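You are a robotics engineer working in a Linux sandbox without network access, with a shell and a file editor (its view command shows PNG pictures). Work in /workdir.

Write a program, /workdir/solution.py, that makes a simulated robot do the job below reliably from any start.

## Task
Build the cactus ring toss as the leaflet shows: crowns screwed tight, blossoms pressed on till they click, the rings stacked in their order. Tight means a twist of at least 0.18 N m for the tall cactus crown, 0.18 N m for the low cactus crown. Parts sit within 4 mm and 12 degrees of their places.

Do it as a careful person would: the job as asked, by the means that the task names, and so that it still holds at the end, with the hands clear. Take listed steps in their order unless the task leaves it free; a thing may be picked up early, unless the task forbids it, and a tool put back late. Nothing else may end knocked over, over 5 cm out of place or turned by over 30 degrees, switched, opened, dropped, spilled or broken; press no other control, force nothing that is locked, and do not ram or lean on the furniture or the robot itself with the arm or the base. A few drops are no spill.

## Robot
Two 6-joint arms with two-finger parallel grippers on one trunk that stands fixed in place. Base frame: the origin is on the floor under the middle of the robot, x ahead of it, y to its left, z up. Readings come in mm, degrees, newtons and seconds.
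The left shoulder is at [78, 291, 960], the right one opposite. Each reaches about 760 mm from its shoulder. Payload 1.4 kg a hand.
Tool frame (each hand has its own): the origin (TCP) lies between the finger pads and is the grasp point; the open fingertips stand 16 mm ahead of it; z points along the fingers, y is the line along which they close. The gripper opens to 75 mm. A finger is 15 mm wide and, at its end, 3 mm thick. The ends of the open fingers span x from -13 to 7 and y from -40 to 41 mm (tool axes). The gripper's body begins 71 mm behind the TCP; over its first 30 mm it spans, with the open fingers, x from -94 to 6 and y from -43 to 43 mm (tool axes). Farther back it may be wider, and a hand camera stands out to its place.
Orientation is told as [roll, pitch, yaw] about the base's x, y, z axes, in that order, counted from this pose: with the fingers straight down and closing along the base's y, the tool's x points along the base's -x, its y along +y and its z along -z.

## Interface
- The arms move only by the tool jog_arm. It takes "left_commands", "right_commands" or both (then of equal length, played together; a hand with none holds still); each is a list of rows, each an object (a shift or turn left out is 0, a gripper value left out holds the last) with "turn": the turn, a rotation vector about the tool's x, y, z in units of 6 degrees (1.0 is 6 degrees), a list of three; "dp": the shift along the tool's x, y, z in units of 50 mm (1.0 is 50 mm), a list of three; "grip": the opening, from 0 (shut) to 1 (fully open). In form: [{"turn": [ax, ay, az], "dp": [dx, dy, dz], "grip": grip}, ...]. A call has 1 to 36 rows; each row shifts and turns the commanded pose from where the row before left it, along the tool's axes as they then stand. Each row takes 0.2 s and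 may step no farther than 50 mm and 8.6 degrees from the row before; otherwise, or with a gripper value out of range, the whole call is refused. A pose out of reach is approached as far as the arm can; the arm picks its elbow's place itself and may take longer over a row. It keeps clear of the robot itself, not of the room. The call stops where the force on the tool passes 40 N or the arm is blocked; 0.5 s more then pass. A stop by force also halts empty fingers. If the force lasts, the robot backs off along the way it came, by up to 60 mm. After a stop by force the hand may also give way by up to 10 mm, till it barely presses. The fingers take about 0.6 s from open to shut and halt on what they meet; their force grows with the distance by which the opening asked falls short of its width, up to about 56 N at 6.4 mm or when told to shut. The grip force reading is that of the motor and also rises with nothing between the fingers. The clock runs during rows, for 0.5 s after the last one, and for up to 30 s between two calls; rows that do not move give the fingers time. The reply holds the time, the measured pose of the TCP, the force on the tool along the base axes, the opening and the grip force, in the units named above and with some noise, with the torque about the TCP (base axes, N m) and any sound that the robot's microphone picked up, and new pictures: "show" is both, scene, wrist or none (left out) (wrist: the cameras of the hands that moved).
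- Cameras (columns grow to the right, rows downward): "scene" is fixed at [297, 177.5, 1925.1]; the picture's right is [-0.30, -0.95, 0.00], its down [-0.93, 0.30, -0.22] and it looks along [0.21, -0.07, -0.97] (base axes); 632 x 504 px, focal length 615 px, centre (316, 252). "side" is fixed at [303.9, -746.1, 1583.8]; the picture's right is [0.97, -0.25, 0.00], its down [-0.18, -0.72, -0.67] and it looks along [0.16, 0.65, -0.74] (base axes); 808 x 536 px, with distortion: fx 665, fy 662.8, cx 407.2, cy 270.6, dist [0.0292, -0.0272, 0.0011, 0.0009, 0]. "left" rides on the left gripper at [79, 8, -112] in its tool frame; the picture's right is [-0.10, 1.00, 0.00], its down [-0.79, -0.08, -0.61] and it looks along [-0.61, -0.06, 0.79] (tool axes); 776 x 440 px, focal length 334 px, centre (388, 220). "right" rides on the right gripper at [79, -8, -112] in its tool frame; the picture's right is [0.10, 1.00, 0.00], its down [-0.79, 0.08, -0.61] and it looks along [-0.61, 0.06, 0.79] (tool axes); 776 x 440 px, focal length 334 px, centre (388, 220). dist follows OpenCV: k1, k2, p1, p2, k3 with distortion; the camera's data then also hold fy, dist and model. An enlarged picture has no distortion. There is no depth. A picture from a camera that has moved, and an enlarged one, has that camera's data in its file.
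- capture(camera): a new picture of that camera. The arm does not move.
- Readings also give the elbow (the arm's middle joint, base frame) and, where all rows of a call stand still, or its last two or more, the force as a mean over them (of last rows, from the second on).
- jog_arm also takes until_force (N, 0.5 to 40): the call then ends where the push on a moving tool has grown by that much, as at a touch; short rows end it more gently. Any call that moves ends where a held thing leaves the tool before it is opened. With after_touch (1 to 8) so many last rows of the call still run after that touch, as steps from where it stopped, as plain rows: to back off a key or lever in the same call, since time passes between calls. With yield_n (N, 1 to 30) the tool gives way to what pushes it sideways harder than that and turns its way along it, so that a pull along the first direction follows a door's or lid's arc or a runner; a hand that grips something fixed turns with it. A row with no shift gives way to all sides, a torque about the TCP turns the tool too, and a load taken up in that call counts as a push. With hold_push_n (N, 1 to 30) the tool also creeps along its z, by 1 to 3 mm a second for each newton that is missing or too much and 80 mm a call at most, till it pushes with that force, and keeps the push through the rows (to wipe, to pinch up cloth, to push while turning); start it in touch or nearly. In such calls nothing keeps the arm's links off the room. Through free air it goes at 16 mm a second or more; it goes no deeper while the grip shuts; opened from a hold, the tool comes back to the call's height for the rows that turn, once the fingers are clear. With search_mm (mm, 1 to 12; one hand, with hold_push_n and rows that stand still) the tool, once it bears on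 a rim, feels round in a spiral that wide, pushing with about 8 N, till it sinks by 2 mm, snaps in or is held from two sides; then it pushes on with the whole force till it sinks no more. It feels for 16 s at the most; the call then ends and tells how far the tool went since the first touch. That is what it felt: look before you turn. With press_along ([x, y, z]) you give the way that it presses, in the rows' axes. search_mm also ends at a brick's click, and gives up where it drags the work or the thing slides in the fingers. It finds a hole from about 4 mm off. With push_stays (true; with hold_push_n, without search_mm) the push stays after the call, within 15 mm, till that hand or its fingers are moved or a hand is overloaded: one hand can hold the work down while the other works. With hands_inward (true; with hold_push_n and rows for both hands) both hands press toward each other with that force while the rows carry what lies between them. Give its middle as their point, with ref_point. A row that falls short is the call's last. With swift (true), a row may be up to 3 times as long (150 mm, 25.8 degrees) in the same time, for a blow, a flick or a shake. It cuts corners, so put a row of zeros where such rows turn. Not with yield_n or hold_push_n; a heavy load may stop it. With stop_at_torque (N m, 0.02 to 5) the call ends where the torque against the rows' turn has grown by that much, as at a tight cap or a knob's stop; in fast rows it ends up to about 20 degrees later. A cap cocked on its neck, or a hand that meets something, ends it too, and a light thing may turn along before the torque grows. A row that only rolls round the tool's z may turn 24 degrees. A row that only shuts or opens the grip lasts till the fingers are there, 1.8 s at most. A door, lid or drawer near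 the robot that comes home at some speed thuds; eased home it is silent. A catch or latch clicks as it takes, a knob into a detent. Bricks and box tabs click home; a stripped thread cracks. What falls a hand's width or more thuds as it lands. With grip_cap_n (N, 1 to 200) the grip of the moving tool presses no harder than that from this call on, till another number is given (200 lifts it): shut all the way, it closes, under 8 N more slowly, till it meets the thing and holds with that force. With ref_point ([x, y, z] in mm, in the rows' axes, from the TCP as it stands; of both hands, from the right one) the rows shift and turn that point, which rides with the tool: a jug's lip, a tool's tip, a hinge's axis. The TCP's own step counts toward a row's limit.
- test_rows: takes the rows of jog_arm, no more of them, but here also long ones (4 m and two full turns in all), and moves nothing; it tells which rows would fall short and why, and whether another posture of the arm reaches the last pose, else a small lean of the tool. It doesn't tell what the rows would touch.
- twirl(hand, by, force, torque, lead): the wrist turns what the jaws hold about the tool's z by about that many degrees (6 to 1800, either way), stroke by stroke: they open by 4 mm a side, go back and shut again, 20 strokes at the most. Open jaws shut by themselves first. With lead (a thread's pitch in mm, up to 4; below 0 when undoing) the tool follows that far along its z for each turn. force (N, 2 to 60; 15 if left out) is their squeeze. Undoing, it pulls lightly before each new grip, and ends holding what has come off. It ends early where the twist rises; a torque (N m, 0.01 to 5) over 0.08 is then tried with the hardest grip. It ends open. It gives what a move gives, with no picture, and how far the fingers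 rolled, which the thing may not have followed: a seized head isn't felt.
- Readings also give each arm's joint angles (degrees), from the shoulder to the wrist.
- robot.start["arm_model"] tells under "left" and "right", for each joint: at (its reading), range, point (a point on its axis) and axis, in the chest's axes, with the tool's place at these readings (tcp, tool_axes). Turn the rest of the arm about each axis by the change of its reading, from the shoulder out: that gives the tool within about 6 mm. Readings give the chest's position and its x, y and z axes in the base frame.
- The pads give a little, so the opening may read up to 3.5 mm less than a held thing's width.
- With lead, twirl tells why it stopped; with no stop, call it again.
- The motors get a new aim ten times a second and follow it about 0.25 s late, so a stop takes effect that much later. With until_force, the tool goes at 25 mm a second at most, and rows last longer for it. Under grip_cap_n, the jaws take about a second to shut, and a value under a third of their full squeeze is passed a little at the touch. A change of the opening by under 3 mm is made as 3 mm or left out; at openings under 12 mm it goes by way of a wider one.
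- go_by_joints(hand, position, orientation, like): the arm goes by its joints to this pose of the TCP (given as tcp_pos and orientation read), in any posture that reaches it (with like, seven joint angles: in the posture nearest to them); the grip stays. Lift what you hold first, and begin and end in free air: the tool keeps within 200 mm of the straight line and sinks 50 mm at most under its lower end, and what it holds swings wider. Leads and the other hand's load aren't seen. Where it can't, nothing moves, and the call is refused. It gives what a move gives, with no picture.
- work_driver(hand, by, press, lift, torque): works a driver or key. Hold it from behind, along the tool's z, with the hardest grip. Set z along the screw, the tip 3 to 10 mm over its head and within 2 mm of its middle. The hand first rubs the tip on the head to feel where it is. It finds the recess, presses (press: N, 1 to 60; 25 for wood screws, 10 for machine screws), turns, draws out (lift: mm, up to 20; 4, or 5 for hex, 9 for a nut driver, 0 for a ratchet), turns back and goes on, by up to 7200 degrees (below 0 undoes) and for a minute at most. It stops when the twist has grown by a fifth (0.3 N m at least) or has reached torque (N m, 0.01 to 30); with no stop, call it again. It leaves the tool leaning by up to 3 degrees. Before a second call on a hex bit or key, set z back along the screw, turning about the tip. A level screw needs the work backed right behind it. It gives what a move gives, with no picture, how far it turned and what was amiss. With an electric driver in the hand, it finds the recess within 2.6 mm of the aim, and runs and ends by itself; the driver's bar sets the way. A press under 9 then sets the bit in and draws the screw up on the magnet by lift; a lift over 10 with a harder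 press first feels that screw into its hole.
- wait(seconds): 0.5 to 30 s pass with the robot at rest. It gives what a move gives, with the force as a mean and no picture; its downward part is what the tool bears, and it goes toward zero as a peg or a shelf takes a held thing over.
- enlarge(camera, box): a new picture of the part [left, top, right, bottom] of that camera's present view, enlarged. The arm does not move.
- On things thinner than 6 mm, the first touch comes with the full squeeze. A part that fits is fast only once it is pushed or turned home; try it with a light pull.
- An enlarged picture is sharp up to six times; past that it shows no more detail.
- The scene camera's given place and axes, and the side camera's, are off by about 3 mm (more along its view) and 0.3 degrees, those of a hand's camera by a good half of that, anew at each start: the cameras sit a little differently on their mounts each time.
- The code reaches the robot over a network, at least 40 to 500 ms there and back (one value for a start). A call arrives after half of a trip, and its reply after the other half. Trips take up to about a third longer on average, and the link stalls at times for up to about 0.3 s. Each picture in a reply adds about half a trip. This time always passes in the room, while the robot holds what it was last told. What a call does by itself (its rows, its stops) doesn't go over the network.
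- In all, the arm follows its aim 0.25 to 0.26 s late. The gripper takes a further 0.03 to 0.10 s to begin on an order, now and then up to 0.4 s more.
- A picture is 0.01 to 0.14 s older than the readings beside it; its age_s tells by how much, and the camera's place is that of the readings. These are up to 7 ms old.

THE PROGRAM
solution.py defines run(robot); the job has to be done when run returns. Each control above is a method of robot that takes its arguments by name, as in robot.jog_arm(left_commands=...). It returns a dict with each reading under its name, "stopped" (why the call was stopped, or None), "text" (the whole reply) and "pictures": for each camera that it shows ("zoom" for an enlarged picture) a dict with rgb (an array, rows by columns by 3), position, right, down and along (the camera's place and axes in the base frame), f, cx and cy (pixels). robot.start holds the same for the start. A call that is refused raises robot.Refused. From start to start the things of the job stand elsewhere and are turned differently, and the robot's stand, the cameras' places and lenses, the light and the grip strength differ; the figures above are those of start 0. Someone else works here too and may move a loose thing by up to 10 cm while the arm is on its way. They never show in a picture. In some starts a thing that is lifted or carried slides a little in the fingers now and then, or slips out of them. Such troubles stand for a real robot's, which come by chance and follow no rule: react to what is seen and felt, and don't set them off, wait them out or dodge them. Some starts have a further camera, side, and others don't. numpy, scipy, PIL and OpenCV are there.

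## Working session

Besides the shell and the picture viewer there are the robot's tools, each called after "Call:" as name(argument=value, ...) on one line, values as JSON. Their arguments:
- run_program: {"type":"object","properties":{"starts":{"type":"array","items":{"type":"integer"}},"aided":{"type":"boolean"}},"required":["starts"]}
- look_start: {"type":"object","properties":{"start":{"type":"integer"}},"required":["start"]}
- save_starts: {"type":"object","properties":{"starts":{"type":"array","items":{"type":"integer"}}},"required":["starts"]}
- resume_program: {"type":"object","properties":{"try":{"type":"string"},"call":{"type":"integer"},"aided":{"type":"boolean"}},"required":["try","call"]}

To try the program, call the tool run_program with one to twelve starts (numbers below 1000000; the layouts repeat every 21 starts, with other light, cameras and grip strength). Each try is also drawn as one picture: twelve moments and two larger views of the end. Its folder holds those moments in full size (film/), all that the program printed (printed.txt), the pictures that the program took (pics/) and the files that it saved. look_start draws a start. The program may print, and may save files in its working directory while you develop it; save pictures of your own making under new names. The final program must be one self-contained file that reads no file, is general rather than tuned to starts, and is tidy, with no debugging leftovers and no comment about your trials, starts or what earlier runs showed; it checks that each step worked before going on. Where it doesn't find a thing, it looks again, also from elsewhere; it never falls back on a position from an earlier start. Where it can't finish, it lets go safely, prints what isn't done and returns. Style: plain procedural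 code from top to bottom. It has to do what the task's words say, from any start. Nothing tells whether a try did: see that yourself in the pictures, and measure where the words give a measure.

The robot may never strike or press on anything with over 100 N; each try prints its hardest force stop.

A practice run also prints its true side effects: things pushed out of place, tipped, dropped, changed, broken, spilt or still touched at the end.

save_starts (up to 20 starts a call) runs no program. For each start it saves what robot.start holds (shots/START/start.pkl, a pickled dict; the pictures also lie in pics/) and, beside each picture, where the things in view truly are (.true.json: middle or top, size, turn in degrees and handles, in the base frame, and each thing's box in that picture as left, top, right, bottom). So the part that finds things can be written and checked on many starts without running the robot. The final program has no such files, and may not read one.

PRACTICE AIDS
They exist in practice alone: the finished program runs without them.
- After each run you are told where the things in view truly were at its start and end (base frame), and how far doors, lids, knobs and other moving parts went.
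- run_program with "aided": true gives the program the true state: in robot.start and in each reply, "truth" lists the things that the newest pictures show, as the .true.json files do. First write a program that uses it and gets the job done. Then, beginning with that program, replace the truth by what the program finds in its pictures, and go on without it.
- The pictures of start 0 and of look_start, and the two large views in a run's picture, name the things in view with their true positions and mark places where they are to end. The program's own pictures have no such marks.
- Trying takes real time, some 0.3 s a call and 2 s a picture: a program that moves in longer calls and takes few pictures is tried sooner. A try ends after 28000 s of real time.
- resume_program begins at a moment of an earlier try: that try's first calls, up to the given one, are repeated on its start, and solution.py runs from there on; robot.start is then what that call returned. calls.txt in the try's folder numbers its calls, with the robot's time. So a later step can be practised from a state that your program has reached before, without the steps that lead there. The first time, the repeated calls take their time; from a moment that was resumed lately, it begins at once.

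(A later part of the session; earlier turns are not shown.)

```bash
cd /workdir; cat src/p4_look.py src/p5_plan.py
```

```text
# ---------------------------------------------------------------- looking

SIGHT = np.array([-0.34, 0, 0.94])  # the middle of what a hand camera sees past the fingers, in tool axes


def hide_arms(view, skip=None):
    """Blank out whatever the arms cover in a picture."""
    mask = np.zeros(view.labels.shape, np.uint8)
    for arm in world.arms:
        centres, radii = balls(arm, arm.q[None], arm.opening, load=False)
        if arm is not skip:
            paint(mask, view, centres[0], radii + (3 if arm.calibrated else 15))
            continue
        for side in (1, -1):
            wedge = np.array([[7, 0, 16], [-6, 0, 16], [7, 4, 16], [7, 25, -52], [-94, 0, -50], [7, 0, -60]])
            wedge = (wedge + [0, arm.opening / 2, 0]) * [1, side, 1]
            xy = pixels(view, placed(view.eye.T @ inverse(arm.mount), wedge)).astype(np.int32)
            cv2.fillConvexPoly(mask, cv2.convexHull(xy), 1)
        mask[int(view.centre[1] + 0.3 * view.f):] = 1
    view.labels[(cv2.dilate(mask, square(9)) > 0) & np.isin(view.labels, (TABLE, WHITE))] = OTHER
    return view


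def box_around(view, point):
    """The part of a whole picture that shows about 300 mm across, around the point."""
    size = np.array(view.rgb.shape[1::-1])
    part = size * min(0.5, 300 * view.f / norm(point - view.eye.T[:3, 3]) / size[0])
    start = np.clip(pixels(view, point[None])[0] - part / 2, 0, size - part)
    return [int(v) for v in (*start, *(start + part))]


def scene_view(point=None):
    """A picture from the scene camera, enlarged around the point if one is given."""
    if point is None:
        picture = world.robot.capture(camera='scene')['pictures']['scene']
    else:
        picture = world.robot.enlarge(camera='scene', box=box_around(world.overview, point))['pictures']['zoom']
    return hide_arms(new_view(picture, 'scene', world.scene_eye))


def look_closer(views, point):
    """Put an enlarged picture of the point before these views, unless one of them is that already."""
    if not any(in_picture(view, point, 0.17) for view in views if view is not world.overview):
        views.insert(0, scene_view(point))


def hand_view(arm, point=None):
    """A picture from the hand's camera, enlarged around the point if one is given."""
    if point is None:
        picture = world.robot.capture(camera=arm.name)['pictures'][arm.name]
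    else:
        whole = world.robot.start['pictures'][arm.name]
        lens = Record(eye=Record(T=tool_at(arm, arm.q) @ arm.mount), f=whole['f'], rgb=whole['rgb'],
                      centre=np.array([whole['cx'], whole['cy']]))
        picture = world.robot.enlarge(camera=arm.name, box=box_around(lens, point))['pictures']['zoom']
    follow_motors(arm, camera_pose(picture) @ inverse(arm.given_mount))
    eye = posed(inverse(arm.drift) @ tool_at(arm, arm.q) @ arm.mount, CALIBRATED if arm.calibrated else UNCALIBRATED)
    view = hide_arms(new_view(picture, arm.name, eye), skip=arm)
    view.q = arm.q
    return view


def trust_eye(arm, view):
    """From now on reckon the hand's place from where the fit has put its camera."""
    arm.drift = view.eye.T @ inverse(view.eye.expected)


def aim_camera(arm, target, yaw, tilt, distance, partner):
    """Bring the hand's camera to see the target, as nearly from the wished side and distance as may be.

    partner: postures of the other arm that must stay free. Tells whether a place was found.
    """
    turns, tips, steps = combinations(np.arange(-48, 49, 12), np.arange(-20, 21, 10), [0, 60, 130, 220, 330])
    poses = tool([0, 0, 0], yaw + turns, tilt + tips - 20)
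    sight = poses[:, :3, :3] @ SIGHT
    eyes = target - (distance + steps)[:, None] * sight
    q = joints_for(arm, shift(eyes - poses[:, :3, :3] @ arm.mount[:3, 3]) @ poses)
    cost = (turns / 25) ** 2 + np.abs(tips) / 15 + steps / 150
    usable = np.flatnonzero(leeway(arm, q) > 5)
    if len(usable):
        lines = target - sight[usable, None] * np.arange(40, 260, 8.0)[:, None]
        centres, radii = balls(other(arm), partner[:1], other(arm).opening, load=False)
        free = (norm(lines[:, :, None] - centres[0, radii > 8], axis=-1) - radii[radii > 8]).min((1, 2))
        things = [t for t in world.things if t is not other(arm).held]
        cost[usable] += 3 * (np.minimum(free, room(lines, np.zeros(lines.shape[1]), things)) < 12)
        free = clearance(arm, q[usable], arm.opening, enough=60.0, partner=partner)
        usable = usable[free > (20 if arm.calibrated else 50)]
    for goal in q[usable[np.argsort(cost[usable])[:24:3]]]:
        if route(arm, goal) is not None:
            travel(arm, goal)
            return True
    return False


def bring_round(view):
    """Turn a camera whose direction is known only roughly till the map falls on the right colours."""
    points = np.vstack([placed(t.T, t.kind.probes[::2 if t.kind.colour == WOOD else 15]) for t in world.things])
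    colours = np.concatenate([[t.kind.colour] * len(t.kind.probes[::2 if t.kind.colour == WOOD else 15])
                              for t in world.things])
    grid = np.arange(-9, 9.1, 1.5)
    turns = Rotation.from_rotvec(np.column_stack(combinations(grid, grid, grid[2:-2:2])), degrees=True).as_matrix()
    p = local(view.eye.T, points) @ turns
    xy = view.centre + view.f * p[..., :2] / np.maximum(p[..., 2:], 1)
    scores = np.zeros(len(turns))
    for colour in set(colours) - {WHITE}:
        merit = (view.labels == colour) - 0.4 * (view.labels == TABLE)
        scores += sample(cv2.GaussianBlur(merit.astype(np.float32), (0, 0), 4), xy[:, colours == colour]).sum(1)
    view.eye.T[:3, :3] = view.eye.T[:3, :3] @ turns[scores.argmax()]


def fit_arm(arm, views):
    """Find the joint offsets, the shoulder's place and the camera's seat that explain these views."""
    def adopt(x):
        arm.offsets, arm.base, arm.mount = x[:6], nudged(arm.shoulder, np.r_[x[6:11], 0]), nudged(arm.given_mount, x[11:])

    def misfit(x):
        adopt(x)
        eyes = tool_at(arm, np.array([v.q for v in views])) @ arm.mount
        misses = np.array([w @ gap(eye, v.eye.T) for w, eye, v in zip(whiten, eyes, views)])
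        return np.r_[(misses / np.sqrt(1 + norm(misses, axis=1, keepdims=True) / 4)).ravel(), x / leeways]

    leeways = np.array([2.5] * 6 + [15, 8, 8, 0.4, 1] + [1.8] * 3 + [0.2] * 3)
    slack = np.diag([0.15] * 3 + [0.003] * 3)
    whiten = [np.linalg.cholesky(inverse(inverse(v.eye.firmness) + slack)).T for v in views]
    adopt(least_squares(misfit, np.zeros(17), x_scale=leeways).x)
    arm.calibrated = True
    for view in views:
        view.eye.T = tool_at(arm, view.q) @ arm.mount
        view.eye.expected, view.eye.play = view.eye.T.copy(), CALIBRATED


def face_board(views):
    """The board's outline is the same both ways round; its posts tell which way it lies."""
    posts = np.array([[x, 0, z] for x, top in ((TALL_POST, 130), (MID_POST, 84)) for z in range(40, top, 5)])
    ways = [world.board.T, world.board.T @ turn(Z, 180)]
    shown = [np.concatenate([seen_labels(v, placed(T, posts)) for v in views]) for T in ways]
    world.board.T = ways[np.argmax([np.sum(s == WOOD) - 2 * np.isin(s, (TABLE, WHITE)).sum() for s in shown])]
    world.board.expected = world.board.T.copy()


def find_leaflet(views):
    """Box in the broad patch behind the board where no camera has seen the bare table."""
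    centre = world.board.T[:3, 3]
    x, y = np.meshgrid(np.arange(70, 250, 4.0), np.arange(-520, 520, 4.0), indexing='ij')
    points = centre + np.stack([x, y, 0 * x], -1)
    labels = np.array([seen_labels(view, points) for view in views])
    paper, bare = (labels == WHITE).sum(0), (labels == TABLE).sum(0)
    covered = cv2.morphologyEx((paper > 1.5 * bare).astype(np.uint8), cv2.MORPH_CLOSE, square(9))
    covered = cv2.morphologyEx(covered, cv2.MORPH_OPEN, np.ones((7, 21), np.uint8))
    _, patches, boxes, _ = cv2.connectedComponentsWithStats(covered)
    lean, front, middle, half = 0.0, 85.0, 0.0, 220.0
    if len(boxes) > 1:
        patch = patches == 1 + boxes[1:, 4].argmax()
        across = np.flatnonzero(patch.any(0))
        side, edge = y[0, across], x[patch.argmax(0)[across], 0]
        lean = np.median((edge[len(edge) // 2:][:len(edge) // 2] - edge[:len(edge) // 2]) / (4 * (len(edge) // 2)))
        front = np.percentile(edge - lean * side, 30)
        foot = side[edge - lean * side < front + 14]
        middle, half = (foot.min() + foot.max()) / 2, np.ptp(foot) / 2 + 6

    def shape(a, b, c):
        return box_distance(a - 0.15 * c - 110, b, c - 150, [114, half, 150])

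    T = shift(centre + [front + lean * middle, middle, 0]) @ turn(Z, -np.degrees(np.arctan(lean)))
    box = Record(solid=shape, middle=np.array([130, 0, 150]), half=np.array([140, half, 150]))
    world.fences = [new_thing(box, T, FIXED)]


def review(views, things, least=0.7):
    """Fit these things to fresh views, and strike those from the map that the views don't bear out."""
    fit(views, with_landmarks(things), (3, 1.5, 0.8, 0.5))
    for thing in things:
        score, shown = agreement(best_views(views, thing), thing)
        if shown > 0.5 and thing is not world.board:
            thing.score = score
            if score < (least if thing.kind.colour == GREEN else 0.5):
                world.things.remove(thing)


def follow_board(views):
    """Find the board again, should it have been shifted; what is on it goes along."""
    board = world.board
    fit(views, assembly(), (5, 3, 1.5, 0.8), eyes=False)
    if agreement(views, board)[0] < 0.6:
        world.things.remove(board)
        found = identify(views, views[-1], board.T[:3, 3] + [0, 0, 12], [board.kind])
        world.things.append(board)
        if found and found.score > agreement(views, board)[0]:
            board.T = found.T @ turn(Z, 180 * (found.T[:3, 0] @ board.T[:3, 0] < 0))
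            for thing in assembly()[1:]:
                thing.T = board.T @ thing.seat


def survey():
    """With the arms aside, bring the map up to date from the scene camera. Gives the views taken."""
    for arm in sorted(world.arms, key=lambda a: -tool_at(a, a.q)[2, 3]):
        park(arm)
    world.overview = scene_view()
    views, doubtful = [world.overview], []
    if world.board:
        follow_board(views)
    for thing in (t for t in world.things if t is not world.board and not t.carrier):
        score, shown = agreement([world.overview], thing)
        if shown > 0.5 and score < 0.6:
            doubtful.append(thing)
            look_closer(views, middle_of(thing))
    if doubtful:
        review(views, doubtful)
    discover(views, [WOOD])
    for colour in PART_COLOURS:
        for seed in blobs(world.overview, colour) if lacking(colour, 0.7) else []:
            look_closer(views, seed)
    discover(views)
    return views


def look_about(arm):
    """Hand pictures of the arm's half of the table from many postures."""
    views = []
    for x, y, yaw, tilt, distance in ((-110, 380, 45, 35, 320), (60, 330, 5, 55, 400), (-170, 200, 0, 22, 330),
                                      (0, 60, -20, 60, 330), (-20, 170, -85, 42, 330), (-190, -40, -75, 38, 320),
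                                      (0, 150, 25, 45, 330)):
        target = world.board.T[:3, 3] + [x, y * arm.side, 0]
        if aim_camera(arm, target, yaw * arm.side, tilt, distance, other(arm).q[None]):
            views.append(hand_view(arm))
    park(arm)
    return views


def get_bearings():
    """Map the table and learn how the arms and their cameras really stand."""
    above = survey()
    if world.board is None:
        raise Trouble('the board is not to be seen')
    world.board.play = np.array([30, 30, 100, 0.05, 0.05, 30])
    fit(above, [world.board], eyes=False)
    rise = world.board.T[2, 3] - world.table
    world.table += rise
    world.board.play, world.board.expected = LEVEL, world.board.T.copy()
    for thing in world.things:
        thing.expected[2, 3] += rise * (thing is not world.board)
    fit(above, world.things, eyes=False)
    world.back = world.board.T[:2, 3] + [70, 0]
    world.fences = [new_thing(world.board.kind, world.board.T @ turn(Z, 180), FIXED)]
    own = [look_about(arm) for arm in world.arms]
    views = own[0] + own[1]
    for view in views:
        bring_round(view)
        fit([view], [new_thing(t.kind, t.T, FIXED) for t in world.things], (12, 8, 6, 4, 3, 2, 1.5, 1))
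    face_board(views)
    for arm, its in zip(world.arms, own):
        fit_arm(arm, its)
    world.scene_eye.play = np.array([3, 3, 4, 0.3, 0.3, 0.3])
    for last in (False, True):
        find_leaflet(above[-1:] + views)
        review(above + views, list(world.things), least=0.85 if last else 0.75)
        discover(above + views, (WOOD,) + PART_COLOURS)
        for view in views:
            view.eye.play = UNCALIBRATED
        fit(above + views, world.things, (3, 2, 1, 0.6, 0.5))
        for arm, its in zip(world.arms, own):
            fit_arm(arm, its)
    world.scene_eye.expected, world.scene_eye.play = world.scene_eye.T.copy(), FIXED
    world.board.score = 1.0
    world.field = cv2.convexHull(np.vstack([placed(t.T, t.kind.sparse)[:, :2] for t in world.things]).astype(np.float32))


def set_up(robot):
    world.__dict__.update(robot=robot, things=[], board=None, fences=[], tints={}, reply=robot.start,
                          dice=np.random.default_rng(0), mishaps=0)
    world.arms = [new_arm('left', 1), new_arm('right', -1)]
    world.table = world.arms[0].shoulder[2, 3] - 240
    world.back = np.array([520.0, 0.0])
    world.scene_eye = posed(camera_pose(robot.start['pictures']['scene']), FIXED)


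# ---------------------------------------------------------------- planning grasps

REGRASP = 1.5  # what each taking or leaving of a part counts for, beside its strain
HOVER = 18  # height over a post's top at which a part arrives


def gape(widths, goals=False):
    """How far the fingers stand apart beside a part: less so at its goal, where room is short."""
    return np.minimum(widths + np.where(goals, 10, 16), FULL_OPENING)


def backed(T, share=1.0):
    """The tool drawn back and up from a grasp, to where its camera looks at the part."""
    return raised(T @ shift([0, 0, -30 * share]), 35 * share)


def passage(tools, widths, rises, goals):
    """Tool poses and openings on the way to and from grasps: four with the fingers apart, three with the part."""
    poses = [backed(tools, share) for share in (0, 0.2, 0.5, 1)] + [raised(tools, rises * s) for s in (0.3, 0.65, 1)]
    return np.concatenate(poses), np.concatenate([gape(widths, goals)] * 4 + [widths] * 3)


def strain(arm, poses):
    """How awkward these tool poses are for the arm; infinite where it can't take them."""
    q = joints_for(arm, poses)
    margin = leeway(arm, q)
    return np.where(margin > 1, 5 / np.maximum(margin, 1) + (q[..., 4] / 70) ** 2 + (q[..., 5] / 130) ** 2, np.inf)


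def options_at(what, places, others=(), rise=50, cost=0, goal=False):
    """Every arm and grip that could hold this kind of part at these places, which differ by level moves only."""
    tools = places[0] @ what.grips
    grips = np.flatnonzero(tools[:, 2, 2] < (0.05 if goal else -0.3))
    outmost = placed(tools[grips], np.array([[82, 0, -117], [5, 0, 13]]))[..., 2] - [17, 1.5]
    grips = grips[outmost.min(1) > world.table + 0.7]
    costs = np.array([[strain(arm, place @ what.grips[grips]) for place in places] for arm in world.arms])
    costs += REGRASP + cost + what.drawbacks[grips] / 2 + 2 * np.maximum(tools[grips, 2, 2] + 0.6, 0)
    costs += (0.5 if goal else 5) * tools[grips, 2, 1] ** 2
    costs += goal * 8 * np.maximum(tools[grips, 2, 0], 0) ** 0.5  # a camera above the part can't see the post
    reached = np.flatnonzero((costs < np.inf).any((0, 1)))
    for batch in np.array_split(reached, len(reached) // 60 + 1) if len(reached) else []:
        points, radii = hand_balls(*passage(tools[grips[batch]], what.widths[grips[batch]], rise, goal), 0)
        own = room(points[:4 * len(batch)], radii, [new_thing(what, places[0], FIXED)], 4.0).reshape(4, -1).min(0)
        free = np.minimum(room(points, radii, others, 4.0), headroom(points, radii)).reshape(7, -1).min(0)
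        costs[..., batch] += np.where((own > 1.5) & (free > 3), (4 - own) / 2, np.inf)
    hand, place, grip = np.nonzero(costs < np.inf)
    return Record(places=places, rises=np.full(len(places), rise), goals=np.full(len(places), goal),
                  hand=hand, place=place, grip=grips[grip], cost=costs[hand, place, grip])


def crowding(arm, part, poses, openings):
    """How tight each passage is for the whole arm; infinite where it doesn't fit."""
    q = joints_for(arm, poses)
    least = clearance(arm, q, openings, [t for t in world.things if t is not part], load=False, enough=10.0)
    least = np.where(leeway(arm, q) > 1, least, 0).reshape(7, -1).min(0)
    return np.where(least > 3, np.maximum(10 - least, 0) / 4, np.inf)


def cheapest_way(part, groups):
    """The first move of the cheapest chain of grasps from the first group's place to a goal, or None.

    Places and grasps are the nodes of a graph. Its edges are tried for room only as they come into question.
    """
    places, rises, goals, hand, grip, cost = (np.concatenate([getattr(g, name) for g in groups])
                                              for name in ('places', 'rises', 'goals', 'hand', 'grip', 'cost'))
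    firsts = np.cumsum([0] + [len(g.places) for g in groups])
    place = np.concatenate([g.place + first for g, first in zip(groups, firsts)])
    grasp = len(places) + 2 * grip + hand
    size, tried = len(places) + 2 * len(part.kind.grips), np.zeros(len(cost), bool)
    cost += world.mishaps * world.dice.random(size)[grasp]  # so that a move that failed is not simply repeated
    for _ in range(150):
        live = cost < np.inf
        graph = csr_matrix((cost[live], (place[live], grasp[live])), shape=(size, size))
        since = dijkstra(graph, False, 0)
        until, onward, _ = dijkstra(graph, False, np.flatnonzero(goals), True, min_only=True)
        if until[0] == np.inf:
            return None
        chain = [0]
        while onward[chain[-1]] >= 0:
            chain.append(onward[chain[-1]])
        used = np.isin(place, chain) & np.isin(grasp, chain)
        if tried[used].all():
            index, which = divmod(chain[1] - len(places), 2)
            return Record(cost=until[0], arm=world.arms[which], part=part, grip=part.kind.grips[index],
                          width=part.kind.widths[index], rise=rises[0], to=places[chain[2]], final=goals[chain[2]])
        through = cost + np.minimum(since[place] + until[grasp], since[grasp] + until[place])
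        ends = (place == 0) | goals[place]
        batch = np.argsort(np.where(tried, np.inf, through - 9 * used - ends))[:80]
        for which, arm in enumerate(world.arms):
            edges = batch[(hand[batch] == which) & ~tried[batch]]
            if len(edges):
                at, by = place[edges], grip[edges]
                way = passage(places[at] @ part.kind.grips[by], part.kind.widths[by], rises[at], goals[at])
                cost[edges] += crowding(arm, part, *way)
        tried[batch] = True
    return None


def free_spots(what):
    """A few places on the table, among the things, with room to set such a part down."""
    x, y = combinations(np.arange(200, 800, 20.0), np.arange(-500, 500, 20.0))
    points = np.column_stack([x, y, np.full(len(x), world.table + 8)])
    points = points[[cv2.pointPolygonTest(world.field, (a, b), True) > 10 for a, b in points[:, :2]]]
    space = room(points[:, None], np.array([what.radius]), world.things + world.fences, 50.0)
    reach = np.array([norm((points - arm.base[:3, 3])[:, :2], axis=1) for arm in world.arms])
    worth = space - 0.2 * np.abs(reach.min(0) - 440) - 0.1 * np.maximum(reach.max(0) - 600, 0)
    spots = []
    for point in points[space > 5][np.argsort(-worth[space > 5])]:
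        if len(spots) < 6 and all(norm(point - spot) > 80 for spot in spots):
            spots.append(point)
    return np.array(spots).reshape(-1, 3) - [0, 0, 8]


def stages(what):
    """Poses in which such a part can be set down for a new grasp: one set for each way it can lie."""
    spots = free_spots(what)
    spot, yaw = combinations(np.arange(len(spots)), np.arange(0, 360, 24))
    return [shift(spots[spot]) @ turn(Z, yaw) @ shift(-placed(rest, what.middle[None])[0] * [1, 1, 0]) @ rest
            for rest in what.rests[:3] if len(spots)]


def goal_options(step):
    """Where a step's part may be let go: in any turn that fits, at its seat or somewhat above it."""
    seats = world.board.T @ shift([step.post, 0, step.height]) @ turn(Z, step.turns)
    near = [t for t in world.things if t is world.board or t.carrier] if len(seats) == 1 else []
    return [options_at(step.kind, raised(seats, drop), near, step.entry + HOVER - step.height - drop, drop / 20, True)
            for drop in step.drops]


def start_options(part):
    """How a part can be taken up. One that is caught on a post has to be lifted off it."""
    x, y, z = local(world.board.T, part.T[:3, 3])
    rise = max([50] + [top + HOVER - z for post, top in ((TALL_POST, 150), (MID_POST, 102)) if span(x - post, y) < 6])
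    return options_at(part.kind, part.T[None], [t for t in world.things + world.fences if t is not part], rise)


def plan(step, parts):
    """The next move towards getting one of these parts to the step's seat, or None."""
    def best(groups):
        ways = [cheapest_way(part, [start] + groups) for part, start in starts if len(start.cost)]
        return min((way for way in ways if way), key=lambda way: way.cost, default=None)

    starts, goals = [(part, start_options(part)) for part in parts], goal_options(step)
    direct = best(goals)
    if direct and direct.cost < 8:
        return direct
    return best(goals + [options_at(step.kind, places) for places in stages(step.kind)]) or direct


def leaflet_steps():
    """The leaflet's order. Heights count from the board's foot: the part's seat, and the top that it must pass."""
    def step(name, post, height, entry, turns=np.arange(0, 360, 15), drops=(0,)):
        return Record(kind=KINDS[name], post=post, height=height, entry=entry, turns=np.array(turns), drops=drops,
                      part=None, done=False)

    quarters = [0, 90, 180, 270]
    return [step('long trunk', TALL_POST, 24, 150, quarters, (1, 12, 25, 45)),
            step('long trunk', MID_POST, 24, 102, quarters, (1, 12, 25)),
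            step('cactus arm', TALL_POST, 64, 150, [180], (1, 15, 35)),
            step('cactus arm', MID_POST, 64, 102, [0], (1,)),
            step('short trunk', TALL_POST, 90, 150, quarters, (1, 12, 25)),
            step('cactus arm', TALL_POST, 112, 150, [0], (1,)),
            step('tall crown', TALL_POST, 138, 150, drops=(3.5,)),
            step('low crown', MID_POST, 90, 102, drops=(3.5,)),
            step('pink blossom', TALL_POST, 196, 203),
            step('yellow blossom', MID_POST, 124, 131),
            step('barrel', PEG, 24, 45)] + [
        step(name + ' ring', PEG, 24 + 11 * i, 88, drops=(2, 9, 18))
        for i, name in enumerate(('red', 'orange', 'white', 'blue'))]
```

```bash
cd /workdir; cat src/p6_work.py; cat src/t_part.py
```

```text
# ---------------------------------------------------------------- taking and leaving

PATIENCE = 7  # mishaps in one step
SQUEEZE = {'trunk': 18, 'arm': 40, 'crown': 20, 'blossom': 35, 'barrel': 20, 'ring': 12}  # N


def family(what):
    return what.name.split()[-1]


def read_hole(views, trunk):
    """Turn a standing trunk on the map so that it matches the square hole seen in its top."""
    x, y = np.meshgrid(np.arange(-13, 13.1, 0.5), np.arange(-13, 13.1, 0.5), indexing='ij')
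    top = placed(trunk.T, np.stack([x, y, 0 * x + trunk.kind.height], -1))
    total = 0j
    for view in views:
        if np.mean(seen_labels(view, top) == GREEN) > 0.85 and unit(view.eye.T[:3, 3] - top[0, 0])[2] > 0.45:
            shade = cv2.GaussianBlur(sample(view.rgb[..., 1].astype(np.float32), pixels(view, top)), (0, 0), 1.5)
            edges = (np.gradient(shade, axis=0) + 1j * np.gradient(shade, axis=1))[span(x, y) < 10.5]
            total += np.sum(edges ** 4 / (np.abs(edges) ** 2 + 1e-6))
    step = np.degrees(np.angle(total)) / 4
    trunk.T, trunk.expected = trunk.T @ turn(Z, step), trunk.expected @ turn(Z, step)
    return step


def take(way, above):
    """Look at the part from close by, grip it and lift it."""
    arm, part = way.arm, way.part
    arm.gape = gape(way.width)
    set_fingers(arm, arm.gape)
    travel(arm, joints_for(arm, backed(part.T @ way.grip)))
    view = hand_view(arm)
    fit(above + [view], with_landmarks([part]), focus=middle_of(part))
    if agreement([view], part)[0] < 0.45:
        world.things.remove(part)
        raise Trouble('the %s is not where it was' % part.kind.name)
    trust_eye(arm, view)
    T = part.T @ way.grip
    arm.escape = tool_at(arm, arm.goal)
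    glide(arm, backed(T, 0.45), 40)
    glide(arm, T, 20)
    settle(arm)
    set_fingers(arm, 0, grip_cap_n=SQUEEZE[family(part.kind)])
    if not -6 < arm.opening - way.width < 4:
        world.things.remove(part)
        raise Trouble('the fingers did not close on the %s' % part.kind.name)
    arm.held, arm.grasp, arm.width = part, inverse(way.grip), way.width
    arm.escape = raised(T, way.rise)
    glide(arm, arm.escape, 40)
    arm.escape = None


def held_pose(arm):
    return tool_at(arm, arm.q) @ arm.grasp


def sight(arm, focus, watcher=None):
    """Measure how the held part lies in the fingers, and where it stands to the board."""
    part = arm.held
    views = [hand_view(arm)] + ([hand_view(watcher, focus)] if watcher else [])
    eye = views[0].eye
    part.carrier, part.seat, part.play = eye, inverse(arm.mount) @ arm.grasp, IN_HAND
    part.T = eye.T @ part.seat
    fit(views, with_landmarks([part] + assembly() * bool(watcher)), focus=focus)
    part.carrier = None
    trust_eye(arm, views[0])
    arm.grasp = arm.mount @ inverse(eye.T) @ part.T
    if agreement(views, part)[0] < 0.4:
        raise Trouble('the %s is not seen in the fingers as it should be' % part.kind.name)
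    return views


def let_go(arm):
    """Open the fingers and draw them back to where the camera sees what they held."""
    if arm.held:
        arm.held.T = held_pose(arm)
    arm.held, arm.escape = None, backed(tool_at(arm, arm.q))
    set_fingers(arm, arm.gape)
    glide(arm, arm.escape, 35)
    arm.escape = None


def set_down(arm, place):
    """Stand or lay the held part on the table in this pose."""
    part = arm.held
    travel(arm, joints_for(arm, raised(place, 45) @ inverse(arm.grasp)))
    try:
        sight(arm, held_pose(arm)[:3, 3])
    except Trouble:
        pass
    arm.escape, arm.gape = tool_at(arm, arm.goal), gape(arm.width)
    glide(arm, raised(place, 8) @ inverse(arm.grasp), 35)
    glide(arm, raised(place, -1.5) @ inverse(arm.grasp), 12)
    let_go(arm)
    part.T, part.expected, part.play = place.copy(), place.copy(), RESTING


def set_aside(arm):
    """Put the held part down wherever that is easiest."""
    part = arm.held
    places = np.concatenate(stages(part.kind) + [np.zeros((0, 4, 4))])
    tools = places @ inverse(arm.grasp)
    costs = strain(arm, tools) + 5 * tools[:, 2, 1] ** 2 + norm(tools[:, :3, 3] - held_pose(arm)[:3, 3], axis=1) / 300
    best = np.argsort(costs)[:min(60, np.sum(costs < np.inf))]
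    if len(best):
        costs = costs[best] + crowding(arm, part, *passage(tools[best], np.full(len(best), arm.width), 45, False))
    if not len(best) or costs.min() == np.inf:
        raise Trouble('no place to put the %s down' % part.kind.name)
    set_down(arm, places[best[costs.argmin()]])


def recover():
    """After a mishap, get both hands clear and empty."""
    for arm in world.arms:
        if arm.held and arm.opening < arm.width - 7:
            world.things.remove(arm.held)
            arm.held = None
        if not arm.held and arm.opening < arm.gape - 3:
            set_fingers(arm, arm.gape)
        if arm.escape is not None:
            escape, arm.escape = arm.escape, None
            glide(arm, escape, 30)
    for arm in world.arms:
        if arm.held:
            park(other(arm))
            set_aside(arm)


# ---------------------------------------------------------------- putting parts on

def post_watcher(arm, target, poses):
    """Bring the other hand's camera to see the target from the side, clear of the arm in all these poses."""
    own = bearing(target - (poses[0] @ arm.mount)[:3, 3])
    across = bearing(target - other(arm).base[:3, 3])
    for yaw in sorted((own + 75, own - 75), key=lambda a: abs(wrapped(a - across))):
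        if aim_camera(other(arm), target, yaw, 68, 280, joints_for(arm, np.array(poses))):
            return other(arm)
    raise Trouble('no place to watch from')


def on_post(step, height, spin):
    """The pose of a part on the step's post at this height, going by whatever it has to pass over there."""
    T = world.board.T @ shift([step.post, 0, height]) @ turn(Z, spin)
    for thing in assembly()[1:]:
        top = placed(thing.T, np.array([[0, 0, thing.kind.height]]))[0]
        if family(thing.kind) in ('crown', 'barrel') and norm((top - T[:3, 3])[:2]) < 8:
            T[:2, 3] = top[:2]
    return T


def lower(arm, place, stride=4):
    """Lower the held part straight to this pose, a little at a time. Tells whether nothing held it up."""
    height = (tool_at(arm, arm.goal) @ arm.grasp)[2, 3] - place[2, 3]
    for left in np.linspace(height, 0, int(abs(height) / stride) + 2)[1:]:
        glide(arm, raised(place, left) @ inverse(arm.grasp), 2.5 * stride)
        if held_pose(arm)[2, 3] - place[2, 3] - left > 4:
            return False
    return True


def feel_round(arm, place, wiggle):
    """Slide the held part round on a rim, ever wider and leaning on it lightly, till it sinks."""
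    phase = np.linspace(0, 2, 25)[1:]
    for lap in range(0, 10, 2):
        size = 0.1 * (lap + phase)
        poses = shift(heading(360 * phase) * (0.8 + 4.2 * size[:, None])) @ place
        poses = poses @ turn(Z, wiggle * np.sqrt(size) * np.sin(3 * np.pi * phase))
        lean = np.outer(np.minimum(0.5 + 8 * size, 2), bear_down(arm, 1))
        play(arm, rows_along(arm, joints_along(arm, poses @ inverse(arm.grasp)), lean))
        if held_pose(arm)[2, 3] < place[2, 3] - 4:
            break
    glide(arm, raised(place, held_pose(arm)[2, 3] - place[2, 3]) @ inverse(arm.grasp), 10)


def bear_down(arm, force):
    """What must be added to the joints' commands for the tool to press down with that force."""
    heights = tool_at(arm, arm.goal + np.vstack([np.eye(6), -np.eye(6)]) / 2)[:, 2, 3]
    return -force * np.degrees(heights[:6] - heights[6:]) / 1000 / STIFFNESS


def press_home(arm):
    """Press the held part straight down, harder and harder, till it clicks."""
    force, clicked = 0, False
    while force < 32 and not clicked:
        forces = force + np.array([1, 2, 3, 4])
        play(arm, rows_along(arm, [arm.goal] * 4, np.outer(forces, bear_down(arm, 1))))
        force, clicked = forces[-1], 'click' in world.reply['text']
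    play(arm, rows_along(arm, [arm.goal] * 5, np.outer(np.linspace(force, 0, 6)[1:], bear_down(arm, 1))))
    return clicked


def check_seat(step, part, spin, views):
    """See whether the part that was let go sits in its place, and enter it on the map as it is."""
    def tried(rise):
        thing = new_thing(part.kind, on_post(step, step.height + rise, spin), ON_POST)
        fit(views, [thing], (3, 1.5, 0.8, 0.5), eyes=False)
        thing.score = agreement(views, thing)[0]
        return thing

    world.things.remove(part)
    fit(views, with_landmarks(assembly()) + [new_thing(part.kind, on_post(step, step.height, spin), ON_POST)],
        focus=on_post(step, step.height, spin)[:3, 3])
    slack = 4 * (family(part.kind) == 'crown')
    found = tried(slack)
    if found.score < 0.7:
        found = max([found] + [tried(rise) for rise in range(8, step.entry - step.height + 8, 8)], key=merit)
    if found.score < 0.45:
        raise Trouble('the %s did not stay on' % part.kind.name)
    world.things.append(found)
    height = local(world.board.T, found.T[:3, 3])[2]
    if height > step.height + slack + 2.5:
        raise Trouble('the %s is not down in its place' % part.kind.name)
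    found.carrier, found.play = world.board, MOUNTED
    found.seat = shift([step.post, 0, step.height + slack]) @ turn(Z, spin)
    step.part = found


def put_on(arm, step, place):
    """Line the held part up over its post, lower it, let go and check its seat."""
    part, name = arm.held, family(step.kind)
    relative = inverse(world.board.T) @ place
    spin, release = bearing(relative[:3, 0]), relative[2, 3]
    square = name in ('trunk', 'arm')
    last_rim = step.entry - STUD * square

    def tool_for(height):
        return on_post(step, height, spin) @ inverse(arm.grasp)

    def measure():
        views = sight(arm, on_post(step, step.entry - 7 * square, spin)[:3, 3], watcher)
        if max(agreement([view], world.board)[0] for view in views) < 0.3:
            raise Trouble('the board is not where it was')
        arm.escape = tool_for(step.entry + HOVER)
        return part.T[2, 3] - world.board.T[2, 3]

    mouth = on_post(step, step.entry, spin)[:3, 3]
    travel(arm, joints_for(arm, tool_for(step.entry + HOVER)))
    watcher = post_watcher(arm, mouth, [tool_for(step.entry), tool_for(step.entry + HOVER), tool_for(release),
                                        backed(tool_for(release))])
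    measure()
    glide(arm, tool_for(step.entry + 6), 15)
    foot = measure()
    for attempt in range(6):
        rim = step.entry if foot > step.entry - 4 else last_rim
        glide(arm, tool_for(rim + 2.5), 10)
        settle(arm, 0.8)
        if attempt % 3:
            feel_round(arm, on_post(step, rim - 0.5, spin), 9 * square)
        lower(arm, on_post(step, max(last_rim - 10, release - 1), spin))
        foot = measure()
        if foot < last_rim - 3.5:
            break
    else:
        raise Trouble('the %s does not go on' % part.kind.name)
    if name == 'blossom':
        glide(arm, tool_for(foot), 10)
        arm.held, arm.escape = None, backed(tool_at(arm, arm.q))
        press_home(arm)
    elif foot > release + 4:
        lower(arm, on_post(step, release, spin), 15)
    arm.gape = gape(arm.width, True)
    let_go(arm)
    seat = on_post(step, step.height, spin)[:3, 3]
    check_seat(step, part, spin, [hand_view(arm), hand_view(watcher, (seat + mouth) / 2)])


# ---------------------------------------------------------------- screwing

def plan_strokes(crown):
    """The arm, and its first pose and sweep, for turning a crown clockwise in strokes as long as may be."""
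    yaws, holds = np.arange(100, -101, -5), (22, 34) if crown.kind.height > 50 else (16,)
    best = None
    for arm in world.arms:
        for hold, tilt in zip(*combinations(holds, np.arange(36, 91, 6))):
            tools = tool(crown.T[:3, 3] + [0, 0, hold], yaws, tilt) @ shift([0.6, 0, -4])
            costs = strain(arm, tools)
            fine = np.flatnonzero(costs < 3)
            if len(fine) < 4:
                continue
            q = joints_for(arm, np.concatenate([tools[fine], backed(tools[fine])]))
            free = clearance(arm, q, 43.0, [t for t in world.things if t is not crown], enough=10.0)
            costs[fine[np.minimum(free, leeway(arm, q) + 3).reshape(2, -1).min(0) < 6]] = np.inf
            for first, count in zip(*combinations(fine, np.arange(4, 20))):
                run = costs[first:first + count]
                cost = 5 / (count - 1) * 4 + run.max() + tilt / 60
                if len(run) == count and run.max() < 3 and (best is None or cost < best.cost):
                    best = Record(cost=cost, arm=arm, grip=inverse(crown.T) @ tools[first], sweep=5.0 * (count - 1))
    if best is None:
        raise Trouble('the %s can not be reached for turning' % crown.kind.name)
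    return best


def stroke(arm, start, centre, sweep, squeeze, pace):
    """Grip, turn clockwise about the centre, let go and swing back. Gives the twist felt at the end, in N m."""
    shares = eased(int(sweep / pace) + 2)
    poses = raised(swung(start, centre, -sweep * shares), -1.5 * shares)
    set_fingers(arm, 0, grip_cap_n=squeeze)
    if not 28 < arm.opening < 38:
        raise Trouble('the fingers did not close on the crown')
    play(arm, rows_along(arm, joints_along(arm, poses)))
    twist = world.reply[arm.name + '_ft_torque'][2]
    set_fingers(arm, arm.gape)
    play(arm, rows_along(arm, joints_along(arm, np.vstack([poses[-2::-1], start[None]]))))
    return twist


def screw_tight(step):
    """Turn a crown that sits on its stud till it is down, then tighten it."""
    crown = step.part
    way = plan_strokes(crown)
    arm, grip = way.arm, way.grip
    arm.gape = 43.0
    set_fingers(arm, arm.gape)
    start = crown.T @ grip
    travel(arm, joints_for(arm, backed(start)))
    ends = [swung(start, crown.T[:3, 3], -way.sweep * share) for share in (0.5, 0, 1)]
    watcher = post_watcher(arm, middle_of(crown), ends + [backed(start)])
    yaw = bearing(crown.T[:3, 0])

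    def aim():
        views = [hand_view(arm), hand_view(watcher, middle_of(crown))]
        crown.play = np.array([0.5, 0.5, 3, 0.7, 0.7, 2])
        fit(views, with_landmarks(assembly()), focus=middle_of(crown))
        if agreement(views, crown)[0] < 0.4:
            raise Trouble('the %s is not where it was' % crown.kind.name)
        trust_eye(arm, views[0])
        centre = placed(crown.T, np.array([[0, 0, 20.0]]))[0] - [0, 0, 20]
        T = shift(centre) @ turn(Z, yaw) @ grip
        arm.escape = backed(T)
        glide(arm, T, 25)
        return T, centre

    twists, turned = [], 0
    while not (turned > 400 and twists[-1] > np.median(twists) + 0.1) and turned < 1500:
        if len(twists) % 5 == 0:
            start, centre = aim()
        twists.append(stroke(arm, start, centre, way.sweep, 16, 6))
        turned += way.sweep
    for squeeze in (24, 28, 34, 40):
        start, centre = aim()
        if stroke(arm, start, centre, 12, squeeze, 2) > np.median(twists) + 0.24:
            crown.seat[2, 3], crown.play, step.done = step.height, MOUNTED, True
            break
    let_go(arm)
    if not step.done:
        raise Trouble('the %s is not tight yet' % crown.kind.name)


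# ---------------------------------------------------------------- the job

def candidates(what, above):
    """The loose parts of this kind; where the scene camera shows none, the hands look for them."""
    if not any(t.kind is what for t in loose_parts()):
        views = [view for arm in world.arms for view in look_about(arm)]
        fit(views, with_landmarks([]))
        discover(above + views, [what.colour])
    parts = [t for t in loose_parts() if t.kind is what]
    if not parts:
        raise Trouble('no %s is to be seen' % what.name)
    return parts


def advance(step):
    """Make the next move of a step, from a fresh look at the table."""
    above = survey()
    if step.part:
        return screw_tight(step)
    parts = candidates(step.kind, above)
    for part in parts:
        look_closer(above, middle_of(part))
        if family(part.kind) == 'trunk' and part.T[2, 2] > 0.95:
            fit(above, with_landmarks([part]), (2, 1, 0.5), eyes=False)
            read_hole(above, part)
    way = plan(step, parts)
    if way is None:
        raise Trouble('no way to take the %s to its place' % step.kind.name)
    take(way, above)
    if way.final:
        put_on(way.arm, step, way.to)
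        step.done = family(step.kind) != 'crown'
    else:
        set_down(way.arm, way.to)


def carry_out(step):
    """Work at a step till it is done; after a mishap, clear up and go on from how things then stand."""
    world.mishaps, upset = 0, False
    for _ in range(20):
        try:
            if upset:
                recover()
            upset = False
            advance(step)
        except (Trouble, world.robot.Refused) as trouble:
            print('%s: %s' % (step.kind.name, trouble))
            world.mishaps, upset = world.mishaps + 1, True
        if step.done or world.mishaps > PATIENCE:
            return


def run(robot):
    set_up(robot)
    steps = leaflet_steps()
    get_bearings()
    for step in steps:
        carry_out(step)
        if not step.done:
            break
    for arm in world.arms:
        park(arm)


def run(robot):
    set_up(robot)
    steps = leaflet_steps()
    get_bearings()
    for k in {3: [0, 1, 2, 3, 4, 5], 16: [0, 1, 2, 3, 4, 5], 4: [7, 9, 6, 8], 10: [6, 8, 7, 9], 5: [10, 11, 12, 13, 14], 1: [10, 11, 12, 13, 14]}[START()]:
        carry_out(steps[k])
        if not steps[k].done:
            break
    for arm in world.arms:
        park(arm)
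PATIENCE = 2
```

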